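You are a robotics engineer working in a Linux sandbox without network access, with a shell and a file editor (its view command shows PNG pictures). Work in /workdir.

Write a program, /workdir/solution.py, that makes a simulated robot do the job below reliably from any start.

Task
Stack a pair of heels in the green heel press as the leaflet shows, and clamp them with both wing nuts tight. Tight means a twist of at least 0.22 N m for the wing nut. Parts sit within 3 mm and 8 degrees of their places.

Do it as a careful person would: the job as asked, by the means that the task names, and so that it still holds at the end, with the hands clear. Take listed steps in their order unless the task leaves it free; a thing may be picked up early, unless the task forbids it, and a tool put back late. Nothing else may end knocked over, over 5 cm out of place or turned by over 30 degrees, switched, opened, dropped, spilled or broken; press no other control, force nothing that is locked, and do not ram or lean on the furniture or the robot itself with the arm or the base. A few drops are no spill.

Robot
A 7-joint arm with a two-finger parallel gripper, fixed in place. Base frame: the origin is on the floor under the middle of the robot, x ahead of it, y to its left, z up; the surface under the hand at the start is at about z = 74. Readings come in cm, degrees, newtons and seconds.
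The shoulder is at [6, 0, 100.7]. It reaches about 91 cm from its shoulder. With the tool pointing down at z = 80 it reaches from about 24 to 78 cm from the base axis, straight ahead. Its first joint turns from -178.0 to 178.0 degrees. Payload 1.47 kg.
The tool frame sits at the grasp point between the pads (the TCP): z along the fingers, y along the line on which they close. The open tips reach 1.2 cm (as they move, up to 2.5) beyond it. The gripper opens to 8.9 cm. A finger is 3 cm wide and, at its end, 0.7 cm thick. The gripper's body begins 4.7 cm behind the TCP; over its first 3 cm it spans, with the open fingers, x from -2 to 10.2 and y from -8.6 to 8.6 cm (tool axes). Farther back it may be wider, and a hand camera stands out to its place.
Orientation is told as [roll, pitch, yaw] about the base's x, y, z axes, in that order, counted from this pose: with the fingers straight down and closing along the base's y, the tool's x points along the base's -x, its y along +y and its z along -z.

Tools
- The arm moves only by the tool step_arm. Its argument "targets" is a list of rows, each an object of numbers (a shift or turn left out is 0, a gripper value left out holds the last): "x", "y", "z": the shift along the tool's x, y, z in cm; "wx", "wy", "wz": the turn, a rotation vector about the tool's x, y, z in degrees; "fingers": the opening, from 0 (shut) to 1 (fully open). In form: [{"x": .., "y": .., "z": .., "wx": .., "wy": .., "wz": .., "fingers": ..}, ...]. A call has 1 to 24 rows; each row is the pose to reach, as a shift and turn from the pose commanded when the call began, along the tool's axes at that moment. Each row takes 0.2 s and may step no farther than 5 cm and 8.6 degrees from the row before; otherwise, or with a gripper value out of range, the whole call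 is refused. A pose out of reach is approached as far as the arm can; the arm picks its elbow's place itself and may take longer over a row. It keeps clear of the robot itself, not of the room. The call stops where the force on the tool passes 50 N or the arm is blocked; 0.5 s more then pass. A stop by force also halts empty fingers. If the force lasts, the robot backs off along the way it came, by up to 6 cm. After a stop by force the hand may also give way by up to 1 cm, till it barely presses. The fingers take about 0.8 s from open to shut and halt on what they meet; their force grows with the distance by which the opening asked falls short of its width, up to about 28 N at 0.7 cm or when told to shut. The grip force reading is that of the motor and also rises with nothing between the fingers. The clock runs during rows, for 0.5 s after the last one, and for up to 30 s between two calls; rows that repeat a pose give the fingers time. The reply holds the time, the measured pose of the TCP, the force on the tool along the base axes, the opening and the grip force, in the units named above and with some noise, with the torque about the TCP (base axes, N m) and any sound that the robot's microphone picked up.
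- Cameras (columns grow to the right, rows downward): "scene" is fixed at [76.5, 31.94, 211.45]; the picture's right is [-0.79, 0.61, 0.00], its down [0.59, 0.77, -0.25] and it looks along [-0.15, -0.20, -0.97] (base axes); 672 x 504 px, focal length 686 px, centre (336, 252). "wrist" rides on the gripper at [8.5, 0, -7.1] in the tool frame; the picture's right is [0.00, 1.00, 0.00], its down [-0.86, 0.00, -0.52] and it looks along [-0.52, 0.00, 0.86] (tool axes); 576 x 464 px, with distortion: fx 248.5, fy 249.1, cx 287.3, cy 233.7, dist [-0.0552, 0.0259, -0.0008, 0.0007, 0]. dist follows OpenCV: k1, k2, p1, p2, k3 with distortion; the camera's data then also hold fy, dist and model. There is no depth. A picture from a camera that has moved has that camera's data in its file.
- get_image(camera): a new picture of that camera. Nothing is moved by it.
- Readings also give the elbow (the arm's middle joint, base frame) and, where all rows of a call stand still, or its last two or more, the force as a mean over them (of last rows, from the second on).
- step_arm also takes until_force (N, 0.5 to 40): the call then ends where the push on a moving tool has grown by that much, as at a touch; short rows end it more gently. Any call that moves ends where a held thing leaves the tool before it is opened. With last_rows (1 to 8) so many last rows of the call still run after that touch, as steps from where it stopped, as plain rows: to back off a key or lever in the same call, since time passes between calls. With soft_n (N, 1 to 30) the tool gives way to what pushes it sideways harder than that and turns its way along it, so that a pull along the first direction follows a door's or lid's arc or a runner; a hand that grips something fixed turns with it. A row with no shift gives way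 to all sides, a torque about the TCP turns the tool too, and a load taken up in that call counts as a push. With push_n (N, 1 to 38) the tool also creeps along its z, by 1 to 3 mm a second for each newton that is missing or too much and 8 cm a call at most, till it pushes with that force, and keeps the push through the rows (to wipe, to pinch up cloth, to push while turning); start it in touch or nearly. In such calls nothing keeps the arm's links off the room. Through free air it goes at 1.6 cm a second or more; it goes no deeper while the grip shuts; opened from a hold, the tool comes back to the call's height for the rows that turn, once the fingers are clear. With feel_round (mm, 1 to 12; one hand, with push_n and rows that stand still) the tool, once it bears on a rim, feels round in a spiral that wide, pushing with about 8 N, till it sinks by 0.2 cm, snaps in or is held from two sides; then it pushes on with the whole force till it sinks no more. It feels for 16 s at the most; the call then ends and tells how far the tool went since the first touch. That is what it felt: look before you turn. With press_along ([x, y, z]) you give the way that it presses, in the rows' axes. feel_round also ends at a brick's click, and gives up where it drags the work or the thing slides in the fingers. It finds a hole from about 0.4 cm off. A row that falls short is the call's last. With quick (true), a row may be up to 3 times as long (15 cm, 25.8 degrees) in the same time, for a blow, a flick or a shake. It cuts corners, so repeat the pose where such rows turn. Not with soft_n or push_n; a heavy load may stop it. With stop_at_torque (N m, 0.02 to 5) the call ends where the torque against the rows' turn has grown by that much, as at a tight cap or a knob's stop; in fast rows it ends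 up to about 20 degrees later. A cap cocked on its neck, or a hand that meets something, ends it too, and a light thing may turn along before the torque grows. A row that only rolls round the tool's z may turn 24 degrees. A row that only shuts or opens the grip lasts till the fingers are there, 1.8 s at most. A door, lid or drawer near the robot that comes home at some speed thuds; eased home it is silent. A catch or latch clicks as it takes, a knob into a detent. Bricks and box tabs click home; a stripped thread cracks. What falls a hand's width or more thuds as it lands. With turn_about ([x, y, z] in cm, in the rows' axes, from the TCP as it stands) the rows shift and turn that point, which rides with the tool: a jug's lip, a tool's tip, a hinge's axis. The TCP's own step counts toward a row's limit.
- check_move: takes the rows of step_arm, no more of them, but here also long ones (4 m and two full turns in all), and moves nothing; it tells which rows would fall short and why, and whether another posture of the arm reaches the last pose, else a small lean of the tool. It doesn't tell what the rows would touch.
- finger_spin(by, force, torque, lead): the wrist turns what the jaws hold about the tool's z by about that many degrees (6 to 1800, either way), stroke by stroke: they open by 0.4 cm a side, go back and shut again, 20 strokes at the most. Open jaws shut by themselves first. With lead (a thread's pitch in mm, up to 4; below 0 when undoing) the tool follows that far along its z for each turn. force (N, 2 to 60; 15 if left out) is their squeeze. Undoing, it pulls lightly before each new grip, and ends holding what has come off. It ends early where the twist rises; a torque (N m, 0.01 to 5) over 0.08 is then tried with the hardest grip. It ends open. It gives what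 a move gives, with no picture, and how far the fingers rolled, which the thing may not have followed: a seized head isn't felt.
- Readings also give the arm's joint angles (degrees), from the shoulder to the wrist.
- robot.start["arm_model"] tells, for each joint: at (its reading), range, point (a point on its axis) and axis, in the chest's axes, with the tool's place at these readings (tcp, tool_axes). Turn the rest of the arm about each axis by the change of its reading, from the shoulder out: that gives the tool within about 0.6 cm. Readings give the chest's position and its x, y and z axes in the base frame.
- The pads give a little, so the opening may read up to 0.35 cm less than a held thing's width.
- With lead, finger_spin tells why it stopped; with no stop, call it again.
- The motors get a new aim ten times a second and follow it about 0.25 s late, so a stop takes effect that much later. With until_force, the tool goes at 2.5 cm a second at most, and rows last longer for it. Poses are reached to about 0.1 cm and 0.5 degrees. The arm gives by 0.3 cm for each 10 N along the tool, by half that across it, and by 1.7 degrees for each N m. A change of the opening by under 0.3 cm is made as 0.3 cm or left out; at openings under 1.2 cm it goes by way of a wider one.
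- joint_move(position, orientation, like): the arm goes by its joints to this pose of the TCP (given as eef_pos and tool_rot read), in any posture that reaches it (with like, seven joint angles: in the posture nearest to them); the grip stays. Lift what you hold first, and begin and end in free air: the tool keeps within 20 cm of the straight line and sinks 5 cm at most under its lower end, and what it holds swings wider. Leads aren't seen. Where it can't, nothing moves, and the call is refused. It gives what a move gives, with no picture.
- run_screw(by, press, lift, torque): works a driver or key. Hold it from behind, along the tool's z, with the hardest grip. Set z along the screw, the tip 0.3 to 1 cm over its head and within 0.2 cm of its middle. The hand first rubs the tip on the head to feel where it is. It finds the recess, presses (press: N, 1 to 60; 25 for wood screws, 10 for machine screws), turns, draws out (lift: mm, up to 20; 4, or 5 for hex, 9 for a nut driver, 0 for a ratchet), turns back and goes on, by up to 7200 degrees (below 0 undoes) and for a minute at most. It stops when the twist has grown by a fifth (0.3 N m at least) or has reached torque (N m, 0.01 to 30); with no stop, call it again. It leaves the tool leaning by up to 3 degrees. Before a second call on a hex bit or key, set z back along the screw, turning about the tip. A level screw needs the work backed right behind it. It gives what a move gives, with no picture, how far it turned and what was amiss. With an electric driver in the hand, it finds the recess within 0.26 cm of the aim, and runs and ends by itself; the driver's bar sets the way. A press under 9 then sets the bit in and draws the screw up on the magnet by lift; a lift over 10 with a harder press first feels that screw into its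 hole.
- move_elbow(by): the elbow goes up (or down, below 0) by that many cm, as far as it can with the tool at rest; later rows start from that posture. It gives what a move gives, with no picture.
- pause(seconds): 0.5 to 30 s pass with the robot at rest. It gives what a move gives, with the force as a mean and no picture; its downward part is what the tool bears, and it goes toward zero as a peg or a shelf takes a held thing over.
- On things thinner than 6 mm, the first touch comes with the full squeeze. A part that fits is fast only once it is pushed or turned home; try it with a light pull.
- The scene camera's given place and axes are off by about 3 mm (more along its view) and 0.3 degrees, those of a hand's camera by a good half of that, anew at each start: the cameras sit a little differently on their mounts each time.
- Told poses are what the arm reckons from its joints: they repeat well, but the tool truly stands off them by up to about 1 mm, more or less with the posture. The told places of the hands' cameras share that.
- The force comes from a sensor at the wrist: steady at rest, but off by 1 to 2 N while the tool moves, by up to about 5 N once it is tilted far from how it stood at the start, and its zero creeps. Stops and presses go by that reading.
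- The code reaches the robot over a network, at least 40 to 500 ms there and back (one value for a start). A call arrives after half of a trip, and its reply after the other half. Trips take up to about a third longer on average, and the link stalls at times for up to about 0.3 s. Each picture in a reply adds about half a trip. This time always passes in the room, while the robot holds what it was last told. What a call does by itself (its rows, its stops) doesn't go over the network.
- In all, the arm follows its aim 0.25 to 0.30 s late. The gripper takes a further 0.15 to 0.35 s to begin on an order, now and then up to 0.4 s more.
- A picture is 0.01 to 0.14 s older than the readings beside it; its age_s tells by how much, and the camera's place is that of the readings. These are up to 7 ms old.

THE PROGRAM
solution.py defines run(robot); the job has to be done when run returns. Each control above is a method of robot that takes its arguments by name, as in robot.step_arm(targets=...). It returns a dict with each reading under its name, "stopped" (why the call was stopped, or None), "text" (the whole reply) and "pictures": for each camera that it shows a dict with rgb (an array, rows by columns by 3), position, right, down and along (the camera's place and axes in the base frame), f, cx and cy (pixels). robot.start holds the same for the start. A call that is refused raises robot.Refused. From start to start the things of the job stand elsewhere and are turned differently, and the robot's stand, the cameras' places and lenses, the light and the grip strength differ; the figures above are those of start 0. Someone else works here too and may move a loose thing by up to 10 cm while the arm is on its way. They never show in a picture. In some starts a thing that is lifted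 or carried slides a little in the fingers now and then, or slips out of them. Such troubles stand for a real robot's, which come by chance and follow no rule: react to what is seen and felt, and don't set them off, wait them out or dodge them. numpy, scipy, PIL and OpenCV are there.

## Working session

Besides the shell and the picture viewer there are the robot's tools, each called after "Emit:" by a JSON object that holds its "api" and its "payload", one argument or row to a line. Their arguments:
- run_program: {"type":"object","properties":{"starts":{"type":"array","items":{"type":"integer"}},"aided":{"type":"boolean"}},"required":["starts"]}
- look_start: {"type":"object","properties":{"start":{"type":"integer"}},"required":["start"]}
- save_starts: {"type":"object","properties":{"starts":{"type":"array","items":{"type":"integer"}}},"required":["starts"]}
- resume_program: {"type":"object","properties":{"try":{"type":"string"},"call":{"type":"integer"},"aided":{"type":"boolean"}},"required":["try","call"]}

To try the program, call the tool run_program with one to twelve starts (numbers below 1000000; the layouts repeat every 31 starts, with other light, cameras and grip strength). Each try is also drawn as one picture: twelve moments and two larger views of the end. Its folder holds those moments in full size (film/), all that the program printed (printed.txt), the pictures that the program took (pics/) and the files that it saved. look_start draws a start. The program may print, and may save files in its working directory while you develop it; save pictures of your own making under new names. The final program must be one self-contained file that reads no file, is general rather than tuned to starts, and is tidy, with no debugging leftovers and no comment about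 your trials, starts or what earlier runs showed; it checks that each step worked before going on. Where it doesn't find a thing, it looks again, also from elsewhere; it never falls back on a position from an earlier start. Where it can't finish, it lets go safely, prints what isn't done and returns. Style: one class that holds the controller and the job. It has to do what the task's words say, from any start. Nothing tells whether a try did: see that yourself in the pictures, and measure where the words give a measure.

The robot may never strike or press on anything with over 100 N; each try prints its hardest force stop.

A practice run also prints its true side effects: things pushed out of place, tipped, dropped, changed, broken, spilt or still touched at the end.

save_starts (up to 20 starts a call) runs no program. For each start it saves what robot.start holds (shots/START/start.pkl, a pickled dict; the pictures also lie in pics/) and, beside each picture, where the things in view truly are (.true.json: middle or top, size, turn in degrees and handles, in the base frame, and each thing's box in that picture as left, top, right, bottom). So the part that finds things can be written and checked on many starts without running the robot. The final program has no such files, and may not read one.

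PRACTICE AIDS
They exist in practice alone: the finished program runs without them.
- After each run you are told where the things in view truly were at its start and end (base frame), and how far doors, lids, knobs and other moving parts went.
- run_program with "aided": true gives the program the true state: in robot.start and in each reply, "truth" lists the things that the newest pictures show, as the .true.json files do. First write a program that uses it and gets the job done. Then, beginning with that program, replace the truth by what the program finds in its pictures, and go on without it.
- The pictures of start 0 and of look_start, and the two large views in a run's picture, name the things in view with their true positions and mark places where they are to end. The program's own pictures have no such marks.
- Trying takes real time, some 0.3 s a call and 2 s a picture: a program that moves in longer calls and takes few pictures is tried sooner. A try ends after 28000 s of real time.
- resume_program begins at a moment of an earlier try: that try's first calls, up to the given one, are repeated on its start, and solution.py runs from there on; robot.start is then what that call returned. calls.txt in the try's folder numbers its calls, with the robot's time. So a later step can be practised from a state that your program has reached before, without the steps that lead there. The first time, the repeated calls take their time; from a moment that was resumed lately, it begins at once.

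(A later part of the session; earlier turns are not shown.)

Emit:
{"api": "run_program", "payload": {
  "starts": [222,223,224,225,226,227,228,229,230,231,232,233]
}}

```text
start 222: the program ran to its end; ended at 1282 s after 671 calls; force stops 0; side effects: none; picture: runs/053_start222/film.png
truly, at the start (base frame, cm): dark lift middle [51.1, 27.6, 74.4], turned -144.0 degrees; dark lift middle [37.0, 0.2, 74.4], turned 90.0 degrees; pale lift middle [39.9, 17.4, 74.4], turned -93.0 degrees; pale lift middle [73.3, -2.9, 74.4], turned -140.0 degrees; oxblood lift middle [40.6, 33.9, 74.4], turned 75.0 degrees; oxblood lift middle [76.7, 32.2, 74.4], turned 18.0 degrees; tan lift middle [54.9, 16.2, 74.4], turned -174.0 degrees; tan lift middle [25.6, 25.5, 74.4], turned -34.0 degrees; rubber top piece middle [85.8, 3.3, 74.4], turned -142.0 degrees; rubber top piece middle [27.7, 5.1, 74.4], turned 118.0 degrees; wooden caul middle [69.6, 19.2, 74.6], turned -63.0 degrees; pressure bar middle [51.4, -6.7, 75.6], turned 179.0 degrees; wing nut middle [63.3, -1.0, 74.8], turned -152.0 degrees; wing nut middle [25.1, -11.8, 74.8], turned -15.0 degrees
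truly, at the end (base frame, cm): dark lift middle [48.1, 8.0, 76.0], turned -180.0 degrees; dark lift middle [56.1, 8.0, 76.0], turned 180.0 degrees; pale lift middle [48.1, 8.2, 76.8], turned -180.0 degrees; pale lift middle [56.1, 8.2, 76.8], turned 180.0 degrees; oxblood lift middle [56.0, 8.4, 77.6], turned 180.0 degrees; oxblood lift middle [48.1, 8.3, 77.6], turned -180.0 degrees; tan lift middle [48.1, 8.5, 78.4], turned -180.0 degrees; tan lift middle [56.1, 8.5, 78.4], turned -180.0 degrees; rubber top piece middle [48.0, 8.5, 79.2], turned -180.0 degrees; rubber top piece middle [56.0, 8.5, 79.2], turned -180.0 degrees; wooden caul middle [52.0, 8.6, 80.2], turned 0.0 degrees; pressure bar middle [52.0, 8.5, 81.2], turned -180.0 degrees; wing nut middle [41.5, 8.5, 82.7], turned -42.0 degrees; wing nut middle [62.5, 8.5, 82.7], turned -49.0 degrees; bar rest middle [51.5, -3.4, 74.6], turned 179.0 degrees; leaflet middle [52.0, -19.6, 87.3], turned 180.0 degrees
Trying again: there was no room to grip the wing nut.

start 223: the program ran to its end; ended at 1248 s after 630 calls; force stops 0; side effects: none; picture: runs/053_start223/film.png
truly, at the start (base frame, cm): dark lift middle [85.5, -10.0, 74.4], turned -34.0 degrees; dark lift middle [40.3, -12.2, 74.4], turned 88.0 degrees; pale lift middle [63.0, 11.3, 74.4], turned -65.0 degrees; pale lift middle [51.5, 17.0, 74.4], turned -58.0 degrees; oxblood lift middle [37.0, -4.3, 74.4], turned -96.0 degrees; oxblood lift middle [40.8, 17.9, 74.4], turned 20.0 degrees; tan lift middle [53.6, 2.8, 74.4], turned -9.0 degrees; tan lift middle [32.1, -20.2, 74.4], turned 50.0 degrees; rubber top piece middle [75.0, -13.7, 74.4], turned 62.0 degrees; rubber top piece middle [35.5, 3.4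, 74.4], turned 149.0 degrees; wooden caul middle [57.2, -14.3, 75.8], turned -179.0 degrees; pressure bar middle [57.4, -20.4, 75.6], turned -179.0 degrees; wing nut middle [80.4, 9.3, 74.8], turned -20.0 degrees; wing nut middle [39.8, -23.7, 75.2], turned -149.0 degrees; bar rest middle [57.3, -17.1, 74.6], turned -179.0 degrees; leaflet middle [65.9, -33.8, 87.3], turned 179.0 degrees
truly, at the end (base frame, cm): dark lift middle [61.0, -6.9, 76.0], turned -180.0 degrees; dark lift middle [53.1, -7.0, 76.0], turned -179.0 degrees; pale lift middle [53.0, -6.9, 76.8], turned 180.0 degrees; pale lift middle [61.0, -6.8, 76.8], turned -180.0 degrees; oxblood lift middle [61.0, -6.7, 77.6], turned -180.0 degrees; oxblood lift middle [53.0, -6.7, 77.6], turned 180.0 degrees; tan lift middle [53.0, -6.5, 78.4], turned 180.0 degrees; tan lift middle [61.0, -6.5, 78.4], turned -180.0 degrees; rubber top piece middle [61.0, -6.5, 79.2], turned 180.0 degrees; rubber top piece middle [53.0, -6.5, 79.2], turned 180.0 degrees; wooden caul middle [57.1, -6.6, 80.2], turned 0.0 degrees; pressure bar middle [57.1, -6.5, 81.2], turned 180.0 degrees; wing nut middle [67.5, -6.5, 82.7], turned 118.0 degrees; wing nut middle [46.5, -6.5, 82.7], turned 114.0 degrees; bar rest middle [57.3, -17.1, 74.6], turned -179.0 degrees; leaflet middle [65.9, -33.8, 87.3], turned 179.0 degrees
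Trying again: the fingers missed the oxblood lift.

start 224: the program ran to its end; ended at 1263 s after 668 calls; force stops 0; side effects: none; picture: runs/053_start224/film.png
truly, at the start (base frame, cm): dark lift middle [67.5, 35.8, 74.4], turned -44.0 degrees; dark lift middle [31.5, 23.6, 74.4], turned 162.0 degrees; pale lift middle [41.3, 25.4, 74.4], turned 118.0 degrees; pale lift middle [82.4, 6.7, 74.4], turned 169.0 degrees; oxblood lift middle [52.4, 24.0, 74.4], turned -105.0 degrees; oxblood lift middle [73.6, 1.7, 74.4], turned -69.0 degrees; tan lift middle [70.7, 23.8, 74.4], turned -146.0 degrees; tan lift middle [33.6, 8.5, 74.4], turned 85.0 degrees; rubber top piece middle [84.6, -5.8, 74.4], turned 97.0 degrees; rubber top piece middle [72.9, 10.1, 74.4], turned 12.0 degrees; wooden caul middle [43.3, -0.4, 75.4], turned -178.0 degrees; pressure bar middle [55.7, -5.6, 75.6], turned 178.0 degrees; wing nut middle [62.9, 14.6, 74.8], turned 172.0 degrees; wing nut middle [30.0, -8.7, 74.8], turned -118.0 degrees; leaflet middle [57.0, -19.6, 87.3], turned 180.0 degrees; bar rest middle [55.8, -2.3, 74.6], turned 178.0 degrees
truly, at the end (base frame, cm): dark lift middle [53.0, 8.0, 76.0], turned -179.0 degrees; dark lift middle [61.0, 8.0, 76.0], turned -179.0 degrees; pale lift middle [53.1, 8.2, 76.8], turned -180.0 degrees; pale lift middle [61.0, 8.2, 76.8], turned -179.0 degrees; oxblood lift middle [61.0, 8.3, 77.6], turned -179.0 degrees; oxblood lift middle [53.1, 8.3, 77.6], turned -180.0 degrees; tan lift middle [61.0, 8.5, 78.4], turned -179.0 degrees; tan lift middle [53.0, 8.5, 78.4], turned -180.0 degrees; rubber top piece middle [61.0, 8.6, 79.2], turned -179.0 degrees; rubber top piece middle [53.0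, 8.6, 79.2], turned 180.0 degrees; wooden caul middle [57.0, 8.5, 80.2], turned 180.0 degrees; pressure bar middle [57.1, 8.5, 81.2], turned 180.0 degrees; wing nut middle [46.5, 8.5, 82.7], turned 145.0 degrees; wing nut middle [67.5, 8.5, 82.7], turned -62.0 degrees; bar rest middle [55.8, -2.3, 74.6], turned 178.0 degrees; leaflet middle [57.2, -19.8, 87.3], turned -180.0 degrees
Trying again: the wing nut slipped out of the fingers.
Trying again: the wing nut slipped out of the fingers.

start 225: the program ran to its end; ended at 1117 s after 577 calls; force stops 0; side effects: none; picture: runs/053_start225/film.png
truly, at the start (base frame, cm): dark lift middle [49.1, 0.5, 74.4], turned -102.0 degrees; dark lift middle [26.0, -18.4, 74.4], turned -58.0 degrees; pale lift middle [33.0, 14.4, 74.4], turned 146.0 degrees; pale lift middle [57.2, -2.1, 74.4], turned -172.0 degrees; oxblood lift middle [33.9, -7.2, 74.4], turned 91.0 degrees; oxblood lift middle [32.6, 4.7, 74.4], turned 172.0 degrees; tan lift middle [67.6, 8.0, 74.4], turned -56.0 degrees; tan lift middle [44.4, 14.2, 74.4], turned -77.0 degrees; rubber top piece middle [75.3, -11.5, 74.4], turned -98.0 degrees; rubber top piece middle [55.4, 9.3, 74.4], turned -117.0 degrees; wooden caul middle [36.4, 5.0, 75.3], turned 120.0 degrees; pressure bar middle [54.6, -25.6, 75.6], turned -179.0 degrees; wing nut middle [76.4, -2.2, 74.8], turned -20.0 degrees; wing nut middle [34.8, -15.8, 74.8], turned 42.0 degrees; bar rest middle [54.5, -22.3, 74.6], turned -179.0 degrees
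truly, at the end (base frame, cm): dark lift middle [48.1, -12.0, 76.0], turned -180.0 degrees; dark lift middle [56.0, -12.0, 76.0], turned -180.0 degrees; pale lift middle [48.0, -11.9, 76.8], turned -180.0 degrees; pale lift middle [56.1, -11.8, 76.8], turned -180.0 degrees; oxblood lift middle [48.0, -11.7, 77.6], turned 180.0 degrees; oxblood lift middle [56.0, -11.7, 77.6], turned -180.0 degrees; tan lift middle [56.1, -11.5, 78.4], turned -180.0 degrees; tan lift middle [48.0, -11.6, 78.4], turned 180.0 degrees; rubber top piece middle [48.0, -11.4, 79.2], turned 180.0 degrees; rubber top piece middle [56.1, -11.5, 79.2], turned -180.0 degrees; wooden caul middle [52.0, -11.4, 80.2], turned 0.0 degrees; pressure bar middle [52.1, -11.5, 81.2], turned 0.0 degrees; wing nut middle [62.5, -11.5, 82.7], turned 117.0 degrees; wing nut middle [41.5, -11.5, 82.7], turned 82.0 degrees; bar rest middle [54.5, -22.3, 74.6], turned -179.0 degrees; leaflet middle [52.3, -39.2, 87.3], turned -178.0 degrees

start 226: the program ran to its end; ended at 1431 s after 737 calls; force stops 0; side effects: none; picture: runs/053_start226/film.png
truly, at the start (base frame, cm): dark lift middle [69.3, 3.5, 74.4], turned -120.0 degrees; dark lift middle [29.3, -2.2, 74.4], turned 169.0 degrees; pale lift middle [37.3, 19.0, 74.4], turned 39.0 degrees; pale lift middle [67.9, 15.9, 74.4], turned -147.0 degrees; oxblood lift middle [33.8, -14.3, 74.4], turned -22.0 degrees; oxblood lift middle [84.6, -5.0, 74.4], turned -9.0 degrees; tan lift middle [41.4, 9.6, 74.4], turned -174.0 degrees; tan lift middle [31.6, 7.6, 74.4], turned -10.0 degrees; rubber top piece middle [72.7, -9.3, 74.4], turned 40.0 degrees; rubber top piece middle [53.9, 19.5, 74.4], turned -68.0 degrees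; wooden caul middle [52.0, -11.2, 75.8], turned 180.0 degrees; pressure bar middle [52.0, -17.3, 75.6], turned 180.0 degrees; wing nut middle [76.0, -15.1, 74.8], turned -1.0 degrees; wing nut middle [25.8, -21.8, 74.8], turned -80.0 degrees; bar rest middle [52.0, -14.0, 74.6], turned 180.0 degrees; leaflet middle [52.0, -29.6, 87.3], turned 180.0 degrees
truly, at the end (base frame, cm): dark lift middle [48.0, -2.0, 76.0], turned -180.0 degrees; dark lift middle [56.0, -2.0, 76.0], turned 180.0 degrees; pale lift middle [56.0, -1.8, 76.8], turned 180.0 degrees; pale lift middle [48.0, -1.8, 76.8], turned -180.0 degrees; oxblood lift middle [56.0, -1.7, 77.6], turned 180.0 degrees; oxblood lift middle [47.9, -1.7, 77.6], turned 180.0 degrees; tan lift middle [56.0, -1.5, 78.4], turned 180.0 degrees; tan lift middle [48.1, -1.6, 78.4], turned -180.0 degrees; rubber top piece middle [48.0, -1.5, 79.2], turned 1.0 degrees; rubber top piece middle [56.0, -1.4, 79.2], turned 180.0 degrees; wooden caul middle [52.1, -1.5, 80.2], turned 180.0 degrees; pressure bar middle [52.1, -1.5, 81.2], turned 180.0 degrees; wing nut middle [62.5, -1.5, 82.7], turned 125.0 degrees; wing nut middle [41.5, -1.5, 82.7], turned 121.0 degrees; bar rest middle [52.0, -14.0, 74.6], turned 180.0 degrees; leaflet middle [52.0, -29.6, 87.3], turned 180.0 degrees
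Trying again: the rubber top piece slipped out of the fingers.
Trying again: the rubber top piece is no longer where it was.
Trying again: there was no room to grip the rubber top piece.
Trying again: the wing nut slipped out of the fingers.

start 227: the program ran to its end; ended at 1442 s after 724 calls; force stops 0; side effects: none; picture: runs/053_start227/film.png
truly, at the start (base frame, cm): dark lift middle [76.3, 6.8, 74.4], turned 175.0 degrees; dark lift middle [25.3, -19.7, 74.4], turned 98.0 degrees; pale lift middle [34.2, -15.2, 74.4], turned 126.0 degrees; pale lift middle [68.7, -5.9, 74.4], turned -109.0 degrees; oxblood lift middle [57.1, 1.2, 74.4], turned 160.0 degrees; oxblood lift middle [44.8, 0.7, 74.4], turned -88.0 degrees; tan lift middle [78.8, -7.0, 74.4], turned 6.0 degrees; tan lift middle [33.0, 5.7, 74.4], turned -66.0 degrees; rubber top piece middle [66.7, -16.8, 74.4], turned 161.0 degrees; rubber top piece middle [60.5, 10.2, 74.4], turned -94.0 degrees; wooden caul middle [29.5, -11.6, 75.2], turned 69.0 degrees; pressure bar middle [52.0, -22.3, 75.6], turned 180.0 degrees; wing nut middle [79.8, -24.7, 74.8], turned 86.0 degrees; wing nut middle [36.7, 13.4, 74.8], turned -67.0 degrees
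truly, at the end (base frame, cm): dark lift middle [56.0, -7.0, 76.0], turned -180.0 degrees; dark lift middle [48.0, -7.0, 76.0], turned -180.0 degrees; pale lift middle [48.0, -6.8, 76.8], turned -180.0 degrees; pale lift middle [56.0, -6.8, 76.8], turned -180.0 degrees; oxblood lift middle [56.0, -6.7, 77.6], turned -180.0 degrees; oxblood lift middle [48.1, -6.7, 77.6], turned -180.0 degrees; tan lift middle [56.0, -6.5, 78.4], turned -180.0 degrees; tan lift middle [48.0, -6.5, 78.4], turned 178.0 degrees; rubber top piece middle [48.0, -6.4, 79.2], turned -180.0 degrees; rubber top piece middle [56.0, -6.4, 79.2], turned -180.0 degrees; wooden caul middle [52.0, -6.5, 80.2], turned -180.0 degrees; pressure bar middle [52.1, -6.5, 81.2], turned 180.0 degrees; wing nut middle [62.5, -6.5, 82.7], turned -60.0 degrees; wing nut middle [41.5, -6.5, 82.7], turned -70.0 degrees; bar rest middle [52.0, -19.0, 74.6], turned 180.0 degrees; leaflet middle [52.0, -34.6, 87.3], turned 180.0 degrees
Trying again: the wooden caul slipped out of the fingers.

start 228: the program ran to its end; ended at 1196 s after 596 calls; force stops 0; side effects: none; picture: runs/053_start228/film.png
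truly, at the start (base frame, cm): dark lift middle [70.1, -2.2, 74.4], turned -172.0 degrees; dark lift middle [30.2, 4.9, 74.4], turned 60.0 degrees; pale lift middle [32.8, 25.1, 74.4], turned 173.0 degrees; pale lift middle [79.1, -1.1, 74.4], turned -53.0 degrees; oxblood lift middle [51.4, 27.0, 74.4], turned -150.0 degrees; oxblood lift middle [77.7, 18.7, 74.4], turned 32.0 degrees; tan lift middle [49.7, 12.7, 74.4], turned -152.0 degrees; tan lift middle [38.1, 14.0, 74.4], turned -107.0 degrees; rubber top piece middle [70.4, 7.0, 74.4], turned -96.0 degrees; rubber top piece middle [69.3, 18.5, 74.4], turned -18.0 degrees; wooden caul middle [51.3, 25.8, 75.4], turned -168.0 degrees; pressure bar middle [52.4, -11.9, 75.6], turned 180.0 degrees; wing nut middle [63.7, 11.2, 74.8], turned 34.0 degrees; wing nut middle [32.6, -3.7, 74.8], turned -80.0 degrees; bar rest middle [52.4, -8.6, 74.6], turned 180.0 degrees; leaflet middle [52.0, -24.6, 87.3], turned 180.0 degrees
truly, at the end (base frame, cm): dark lift middle [47.9, 3.0, 76.0], turned 180.0 degrees; dark lift middle [56.0, 3.1, 76.0], turned 180.0 degrees; pale lift middle [56.0, 3.1, 76.8], turned 180.0 degrees; pale lift middle [48.1, 3.1, 76.8], turned 180.0 degrees; oxblood lift middle [48.0, 3.4, 77.6], turned 180.0 degrees; oxblood lift middle [56.0, 3.3, 77.6], turned 180.0 degrees; tan lift middle [48.0, 3.5, 78.4], turned 180.0 degrees; tan lift middle [56.0, 3.4, 78.4], turned 180.0 degrees; rubber top piece middle [56.0, 3.5, 79.2], turned 180.0 degrees; rubber top piece middle [48.0, 3.6, 79.2], turned 178.0 degrees; wooden caul middle [52.0, 3.5, 80.2], turned 0.0 degrees; pressure bar middle [52.1, 3.5, 81.2], turned -180.0 degrees; wing nut middle [62.5, 3.5, 82.7], turned 123.0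 degrees; wing nut middle [41.5, 3.5, 82.7], turned 132.0 degrees; bar rest middle [52.4, -8.6, 74.6], turned 180.0 degrees; leaflet middle [52.0, -24.6, 87.3], turned 180.0 degrees

start 229: the program ran to its end; ended at 1297 s after 647 calls; force stops 0; side effects: none; picture: runs/053_start229/film.png
truly, at the start (base frame, cm): dark lift middle [47.1, -10.5, 74.4], turned 103.0 degrees; dark lift middle [74.1, -34.3, 74.4], turned -103.0 degrees; pale lift middle [52.3, -31.1, 74.4], turned 68.0 degrees; pale lift middle [44.0, 8.4, 74.4], turned -108.0 degrees; oxblood lift middle [60.6, -35.3, 74.4], turned -10.0 degrees; oxblood lift middle [37.5, -16.6, 74.4], turned -39.0 degrees; tan lift middle [63.0, 13.3, 74.4], turned -96.0 degrees; tan lift middle [43.6, -38.8, 74.4], turned 12.0 degrees; rubber top piece middle [70.0, -4.3, 74.4], turned -99.0 degrees; rubber top piece middle [46.1, -20.9, 74.4], turned -83.0 degrees; wooden caul middle [52.6, -0.4, 74.6], turned -6.0 degrees; pressure bar middle [76.6, -17.1, 75.6], turned -87.0 degrees; wing nut middle [77.4, 9.2, 74.8], turned -134.0 degrees; wing nut middle [71.4, -43.2, 74.8], turned 164.0 degrees; bar rest middle [73.3, -17.2, 74.6], turned -87.0 degrees
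truly, at the end (base frame, cm): dark lift middle [62.0, -22.0, 76.0], turned -90.0 degrees; dark lift middle [62.0, -14.0, 76.0], turned -90.0 degrees; pale lift middle [61.9, -14.0, 76.8], turned -90.0 degrees; pale lift middle [61.9, -22.0, 76.8], turned -90.0 degrees; oxblood lift middle [61.7, -22.0, 77.6], turned -90.0 degrees; oxblood lift middle [61.7, -14.0, 77.6], turned -90.0 degrees; tan lift middle [61.6, -22.0, 78.4], turned -90.0 degrees; tan lift middle [61.6, -14.0, 78.4], turned -90.0 degrees; rubber top piece middle [61.5, -22.0, 79.2], turned -90.0 degrees; rubber top piece middle [61.5, -14.0, 79.2], turned -90.0 degrees; wooden caul middle [61.6, -18.0, 80.2], turned 90.0 degrees; pressure bar middle [61.5, -18.0, 81.2], turned 90.0 degrees; wing nut middle [61.5, -7.5, 82.7], turned -56.0 degrees; wing nut middle [61.5, -28.5, 82.7], turned -83.0 degrees; bar rest middle [73.3, -17.2, 74.6], turned -87.0 degrees; leaflet middle [89.6, -18.0, 87.3], turned -90.0 degrees

start 230: the program ran to its end; ended at 1710 s after 915 calls; force stops 0; side effects: none; picture: runs/053_start230/film.png
truly, at the start (base frame, cm): dark lift middle [59.5, 26.2, 74.4], turned 7.0 degrees; dark lift middle [72.7, -19.5, 74.4], turned -99.0 degrees; pale lift middle [42.8, -7.4, 74.4], turned 99.0 degrees; pale lift middle [66.9, 18.4, 74.4], turned -93.0 degrees; oxblood lift middle [50.1, -20.3, 74.4], turned -126.0 degrees; oxblood lift middle [49.6, 19.1, 74.4], turned 20.0 degrees; tan lift middle [63.9, -22.1, 74.4], turned -66.0 degrees; tan lift middle [41.5, 13.2, 74.4], turned -28.0 degrees; rubber top piece middle [69.6, 33.4, 74.4], turned 70.0 degrees; rubber top piece middle [53.2, -11.0, 74.4], turned -114.0 degrees;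 wooden caul middle [70.1, 2.1, 75.8], turned -91.0 degrees; pressure bar middle [76.2, 2.0, 75.6], turned -91.0 degrees; wing nut middle [49.2, 0.8, 74.8], turned -97.0 degrees; wing nut middle [54.5, -1.5, 74.8], turned 108.0 degrees; right toe half middle [49.2, 40.9, 76.2], turned -90.0 degrees
truly, at the end (base frame, cm): dark lift middle [62.0, 6.0, 76.0], turned -90.0 degrees; dark lift middle [62.1, -2.0, 76.0], turned -90.0 degrees; pale lift middle [61.9, -2.0, 76.8], turned -90.0 degrees; pale lift middle [61.9, 6.0, 76.8], turned -90.0 degrees; oxblood lift middle [61.7, 6.0, 77.6], turned -90.0 degrees; oxblood lift middle [61.7, -2.0, 77.6], turned -90.0 degrees; tan lift middle [61.6, -2.0, 78.4], turned -90.0 degrees; tan lift middle [61.6, 6.0, 78.4], turned -90.0 degrees; rubber top piece middle [61.5, -2.0, 79.2], turned -90.0 degrees; rubber top piece middle [61.5, 6.0, 79.2], turned -90.0 degrees; wooden caul middle [61.5, 2.1, 80.2], turned 90.0 degrees; pressure bar middle [61.5, 2.0, 81.2], turned 90.0 degrees; wing nut middle [61.5, -8.5, 82.7], turned 118.0 degrees; wing nut middle [61.5, 12.5, 82.7], turned 127.0 degrees; bar rest middle [72.9, 2.0, 74.6], turned -91.0 degrees; leaflet middle [89.6, 2.0, 87.3], turned -90.0 degrees
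Trying again: the fingers missed the dark lift.
Trying again: the oxblood lift slipped out of the fingers.

start 231: the program ran to its end; ended at 1350 s after 659 calls; force stops 0; side effects: none; picture: runs/053_start231/film.png
truly, at the start (base frame, cm): dark lift middle [81.3, 0.8, 74.4], turned -10.0 degrees; dark lift middle [36.6, -10.0, 74.4], turned 87.0 degrees; pale lift middle [40.6, 14.4, 74.4], turned -150.0 degrees; pale lift middle [71.5, -1.7, 74.4], turned 28.0 degrees; oxblood lift middle [25.9, -18.1, 74.4], turned 20.0 degrees; oxblood lift middle [67.9, 15.8, 74.4], turned 115.0 degrees; tan lift middle [57.5, 19.1, 74.4], turned -99.0 degrees; tan lift middle [36.3, -2.2, 74.4], turned -108.0 degrees; rubber top piece middle [72.0, -10.0, 74.4], turned -170.0 degrees; rubber top piece middle [42.2, 23.9, 74.4], turned 24.0 degrees; wooden caul middle [63.4, -9.7, 75.7], turned -171.0 degrees; pressure bar middle [53.6, -16.5, 75.6], turned 178.0 degrees; wing nut middle [77.1, -19.6, 74.8], turned -117.0 degrees; bar rest middle [53.7, -13.2, 74.6], turned 178.0 degrees; leaflet middle [52.0, -29.6, 87.3], turned 180.0 degrees
truly, at the end (base frame, cm): dark lift middle [48.0, -1.9, 76.0], turned 180.0 degrees; dark lift middle [56.1, -2.0, 76.0], turned 180.0 degrees; pale lift middle [48.1, -1.9, 76.8], turned -180.0 degrees; pale lift middle [56.0, -1.8, 76.8], turned 180.0 degrees; oxblood lift middle [56.0, -1.8, 77.6], turned 180.0 degrees; oxblood lift middle [48.0, -1.7, 77.6], turned -180.0 degrees; tan lift middle [56.0, -1.5, 78.4], turned -180.0 degrees; tan lift middle [48.0, -1.6, 78.4], turned -179.0 degrees; rubber top piece middle [48.0, -1.5, 79.2], turned -179.0 degrees; rubber top piece middle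 [55.9, -1.4, 79.2], turned -180.0 degrees; wooden caul middle [52.1, -1.5, 80.2], turned 0.0 degrees; pressure bar middle [52.0, -1.6, 81.2], turned 0.0 degrees; wing nut middle [41.5, -1.5, 82.7], turned 115.0 degrees; wing nut middle [62.5, -1.5, 82.7], turned -47.0 degrees; bar rest middle [53.7, -13.2, 74.6], turned 178.0 degrees; leaflet middle [52.0, -29.6, 87.3], turned 180.0 degrees

start 232: the program ran to its end; ended at 1605 s after 688 calls; force stops 0; side effects: none; picture: runs/053_start232/film.png
truly, at the start (base frame, cm): dark lift middle [65.0, 7.9, 74.4], turned -15.0 degrees; dark lift middle [28.4, -12.4, 74.4], turned -166.0 degrees; pale lift middle [41.6, 6.1, 74.4], turned -80.0 degrees; pale lift middle [48.9, 25.5, 74.4], turned -97.0 degrees; oxblood lift middle [54.5, 14.5, 74.4], turned -25.0 degrees; oxblood lift middle [78.4, -17.4, 74.4], turned -152.0 degrees; tan lift middle [70.4, -13.1, 74.4], turned -177.0 degrees; tan lift middle [39.3, 20.2, 74.4], turned 50.0 degrees; rubber top piece middle [70.2, 26.1, 74.4], turned -146.0 degrees; rubber top piece middle [77.7, -0.6, 74.4], turned 21.0 degrees; wooden caul middle [60.9, 12.8, 75.2], turned -171.0 degrees; pressure bar middle [52.4, -16.9, 75.6], turned -179.0 degrees; wing nut middle [68.9, -3.7, 74.8], turned -105.0 degrees; wing nut middle [40.2, -8.7, 74.8], turned 76.0 degrees; bar rest middle [52.4, -13.6, 74.6], turned -179.0 degrees
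truly, at the end (base frame, cm): dark lift middle [56.0, -2.0, 76.0], turned 179.0 degrees; dark lift middle [48.0, -2.0, 76.0], turned -180.0 degrees; pale lift middle [48.0, -1.8, 76.8], turned 180.0 degrees; pale lift middle [56.0, -1.9, 76.8], turned 180.0 degrees; oxblood lift middle [48.1, -1.7, 77.6], turned 180.0 degrees; oxblood lift middle [56.1, -1.7, 77.6], turned -180.0 degrees; tan lift middle [48.0, -1.5, 78.4], turned 180.0 degrees; tan lift middle [56.0, -1.5, 78.4], turned -180.0 degrees; rubber top piece middle [56.0, -1.5, 79.2], turned -180.0 degrees; rubber top piece middle [48.0, -1.4, 79.2], turned 180.0 degrees; wooden caul middle [52.0, -1.5, 80.2], turned 0.0 degrees; pressure bar middle [52.1, -1.5, 81.2], turned 180.0 degrees; wing nut middle [62.5, -1.5, 82.7], turned -61.0 degrees; wing nut middle [41.5, -1.5, 82.7], turned 123.0 degrees; bar rest middle [52.4, -13.6, 74.6], turned -179.0 degrees; leaflet middle [52.0, -29.6, 87.3], turned 180.0 degrees
Trying again: the fingers missed the pale lift.

start 233: the program ran to its end; ended at 1199 s after 617 calls; force stops 0; side effects: none; picture: runs/053_start233/film.png
truly, at the start (base frame, cm): dark lift middle [74.6, -8.7, 74.4], turned 135.0 degrees; dark lift middle [38.4, -4.7, 74.4], turned -84.0 degrees; pale lift middle [45.8, 23.4, 74.4], turned 93.0 degrees; pale lift middle [82.6, 23.5, 74.4], turned -139.0 degrees; oxblood lift middle [40.7, 3.2, 74.4], turned -15.0 degrees; oxblood lift middle [80.8, 11.2, 74.4], turned 16.0 degrees; tan lift middle [53.7, 10.5, 74.4], turned -141.0 degrees; tan lift middle [34.9, 17.3, 74.4], turned 107.0 degrees; rubber top piece middle [89.2, 0.4, 74.4], turned 24.0 degrees; rubber top piece middle [55.8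, 21.8, 74.4], turned -27.0 degrees; wooden caul middle [62.3, 23.0, 75.2], turned 19.0 degrees; pressure bar middle [57.0, -12.3, 75.6], turned 180.0 degrees; wing nut middle [76.1, 0.0, 74.8], turned 144.0 degrees; wing nut middle [34.3, -12.1, 75.2], turned 175.0 degrees
truly, at the end (base frame, cm): dark lift middle [53.1, 3.0, 76.0], turned -180.0 degrees; dark lift middle [61.0, 3.0, 76.0], turned -180.0 degrees; pale lift middle [53.1, 3.2, 76.8], turned -180.0 degrees; pale lift middle [61.0, 3.2, 76.8], turned -180.0 degrees; oxblood lift middle [53.1, 3.3, 77.6], turned -180.0 degrees; oxblood lift middle [61.0, 3.4, 77.6], turned -180.0 degrees; tan lift middle [53.1, 3.5, 78.4], turned -180.0 degrees; tan lift middle [61.0, 3.4, 78.4], turned -180.0 degrees; rubber top piece middle [53.0, 3.6, 79.2], turned -180.0 degrees; rubber top piece middle [61.0, 3.6, 79.2], turned -180.0 degrees; wooden caul middle [57.1, 3.4, 80.2], turned 0.0 degrees; pressure bar middle [57.1, 3.5, 81.2], turned 180.0 degrees; wing nut middle [67.5, 3.5, 82.7], turned 130.0 degrees; wing nut middle [46.5, 3.5, 82.7], turned -48.0 degrees; bar rest middle [57.0, -9.0, 74.6], turned -180.0 degrees; leaflet middle [57.0, -24.6, 87.3], turned 180.0 degrees
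```

View /workdir/runs/053_start226/film.png

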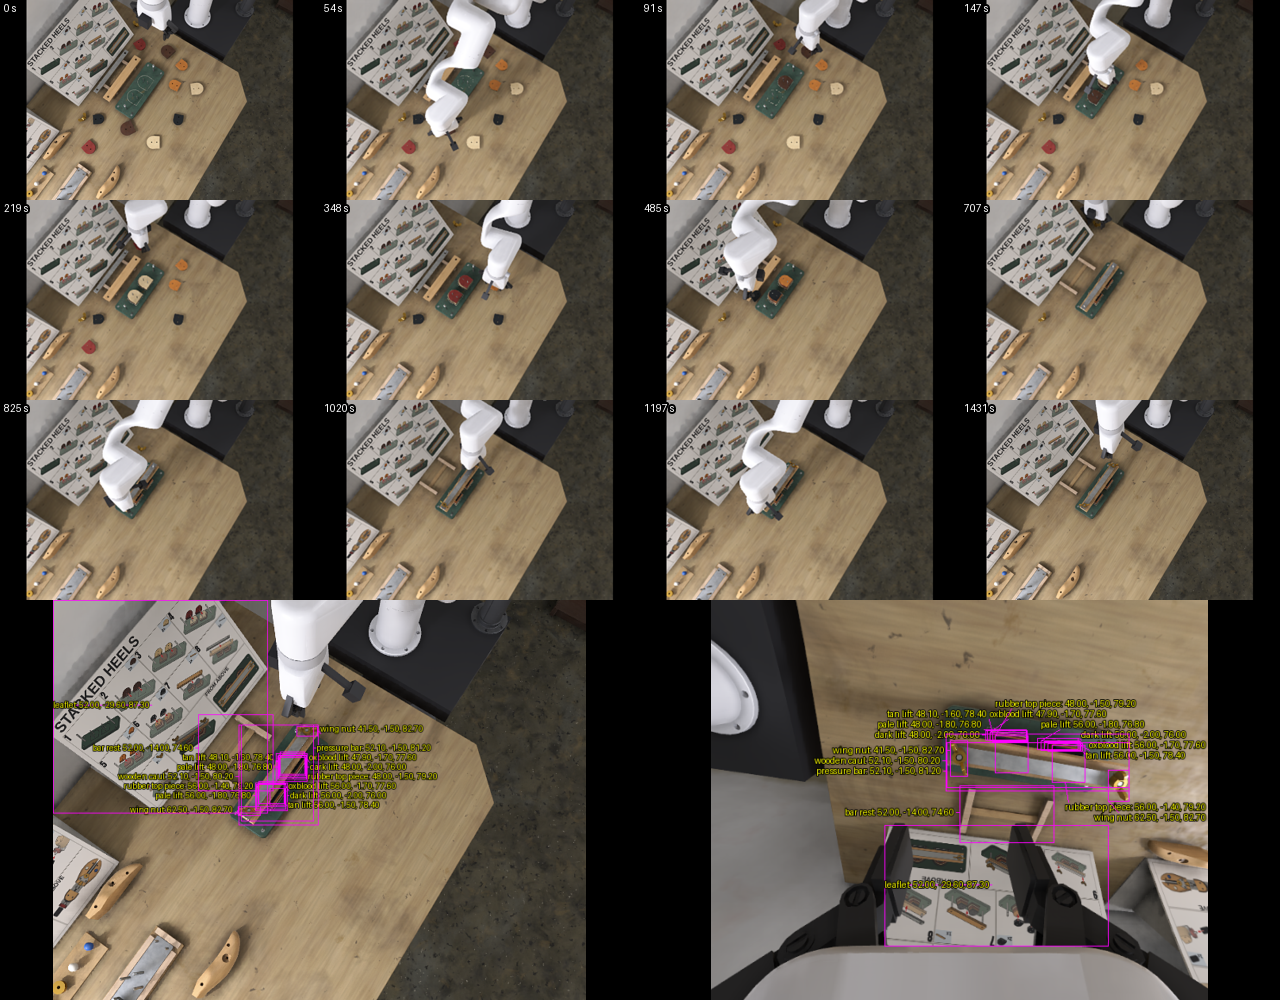

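```bash
cd /workdir; ls runs/053_start226 | head; cat runs/053_start226/printed.txt; ls runs/053_start226/pics | wc -l; head -5 runs/053_start226/calls.txt; grep -c . runs/053_start226/calls.txt; grep -c -i refus runs/053_start226/calls.txt
```

```text
calls.txt
film
film.png
pics
printed.txt
solution.py
Trying again: the rubber top piece slipped out of the fingers.
Trying again: the rubber top piece is no longer where it was.
Trying again: there was no room to grip the rubber top piece.
Trying again: the wing nut slipped out of the fingers.
252
1 3.0 s joint_move
2 3.1 s get_image
3 3.2 s get_image
4 7.0 s joint_move
5 7.1 s get_image
737
0
```

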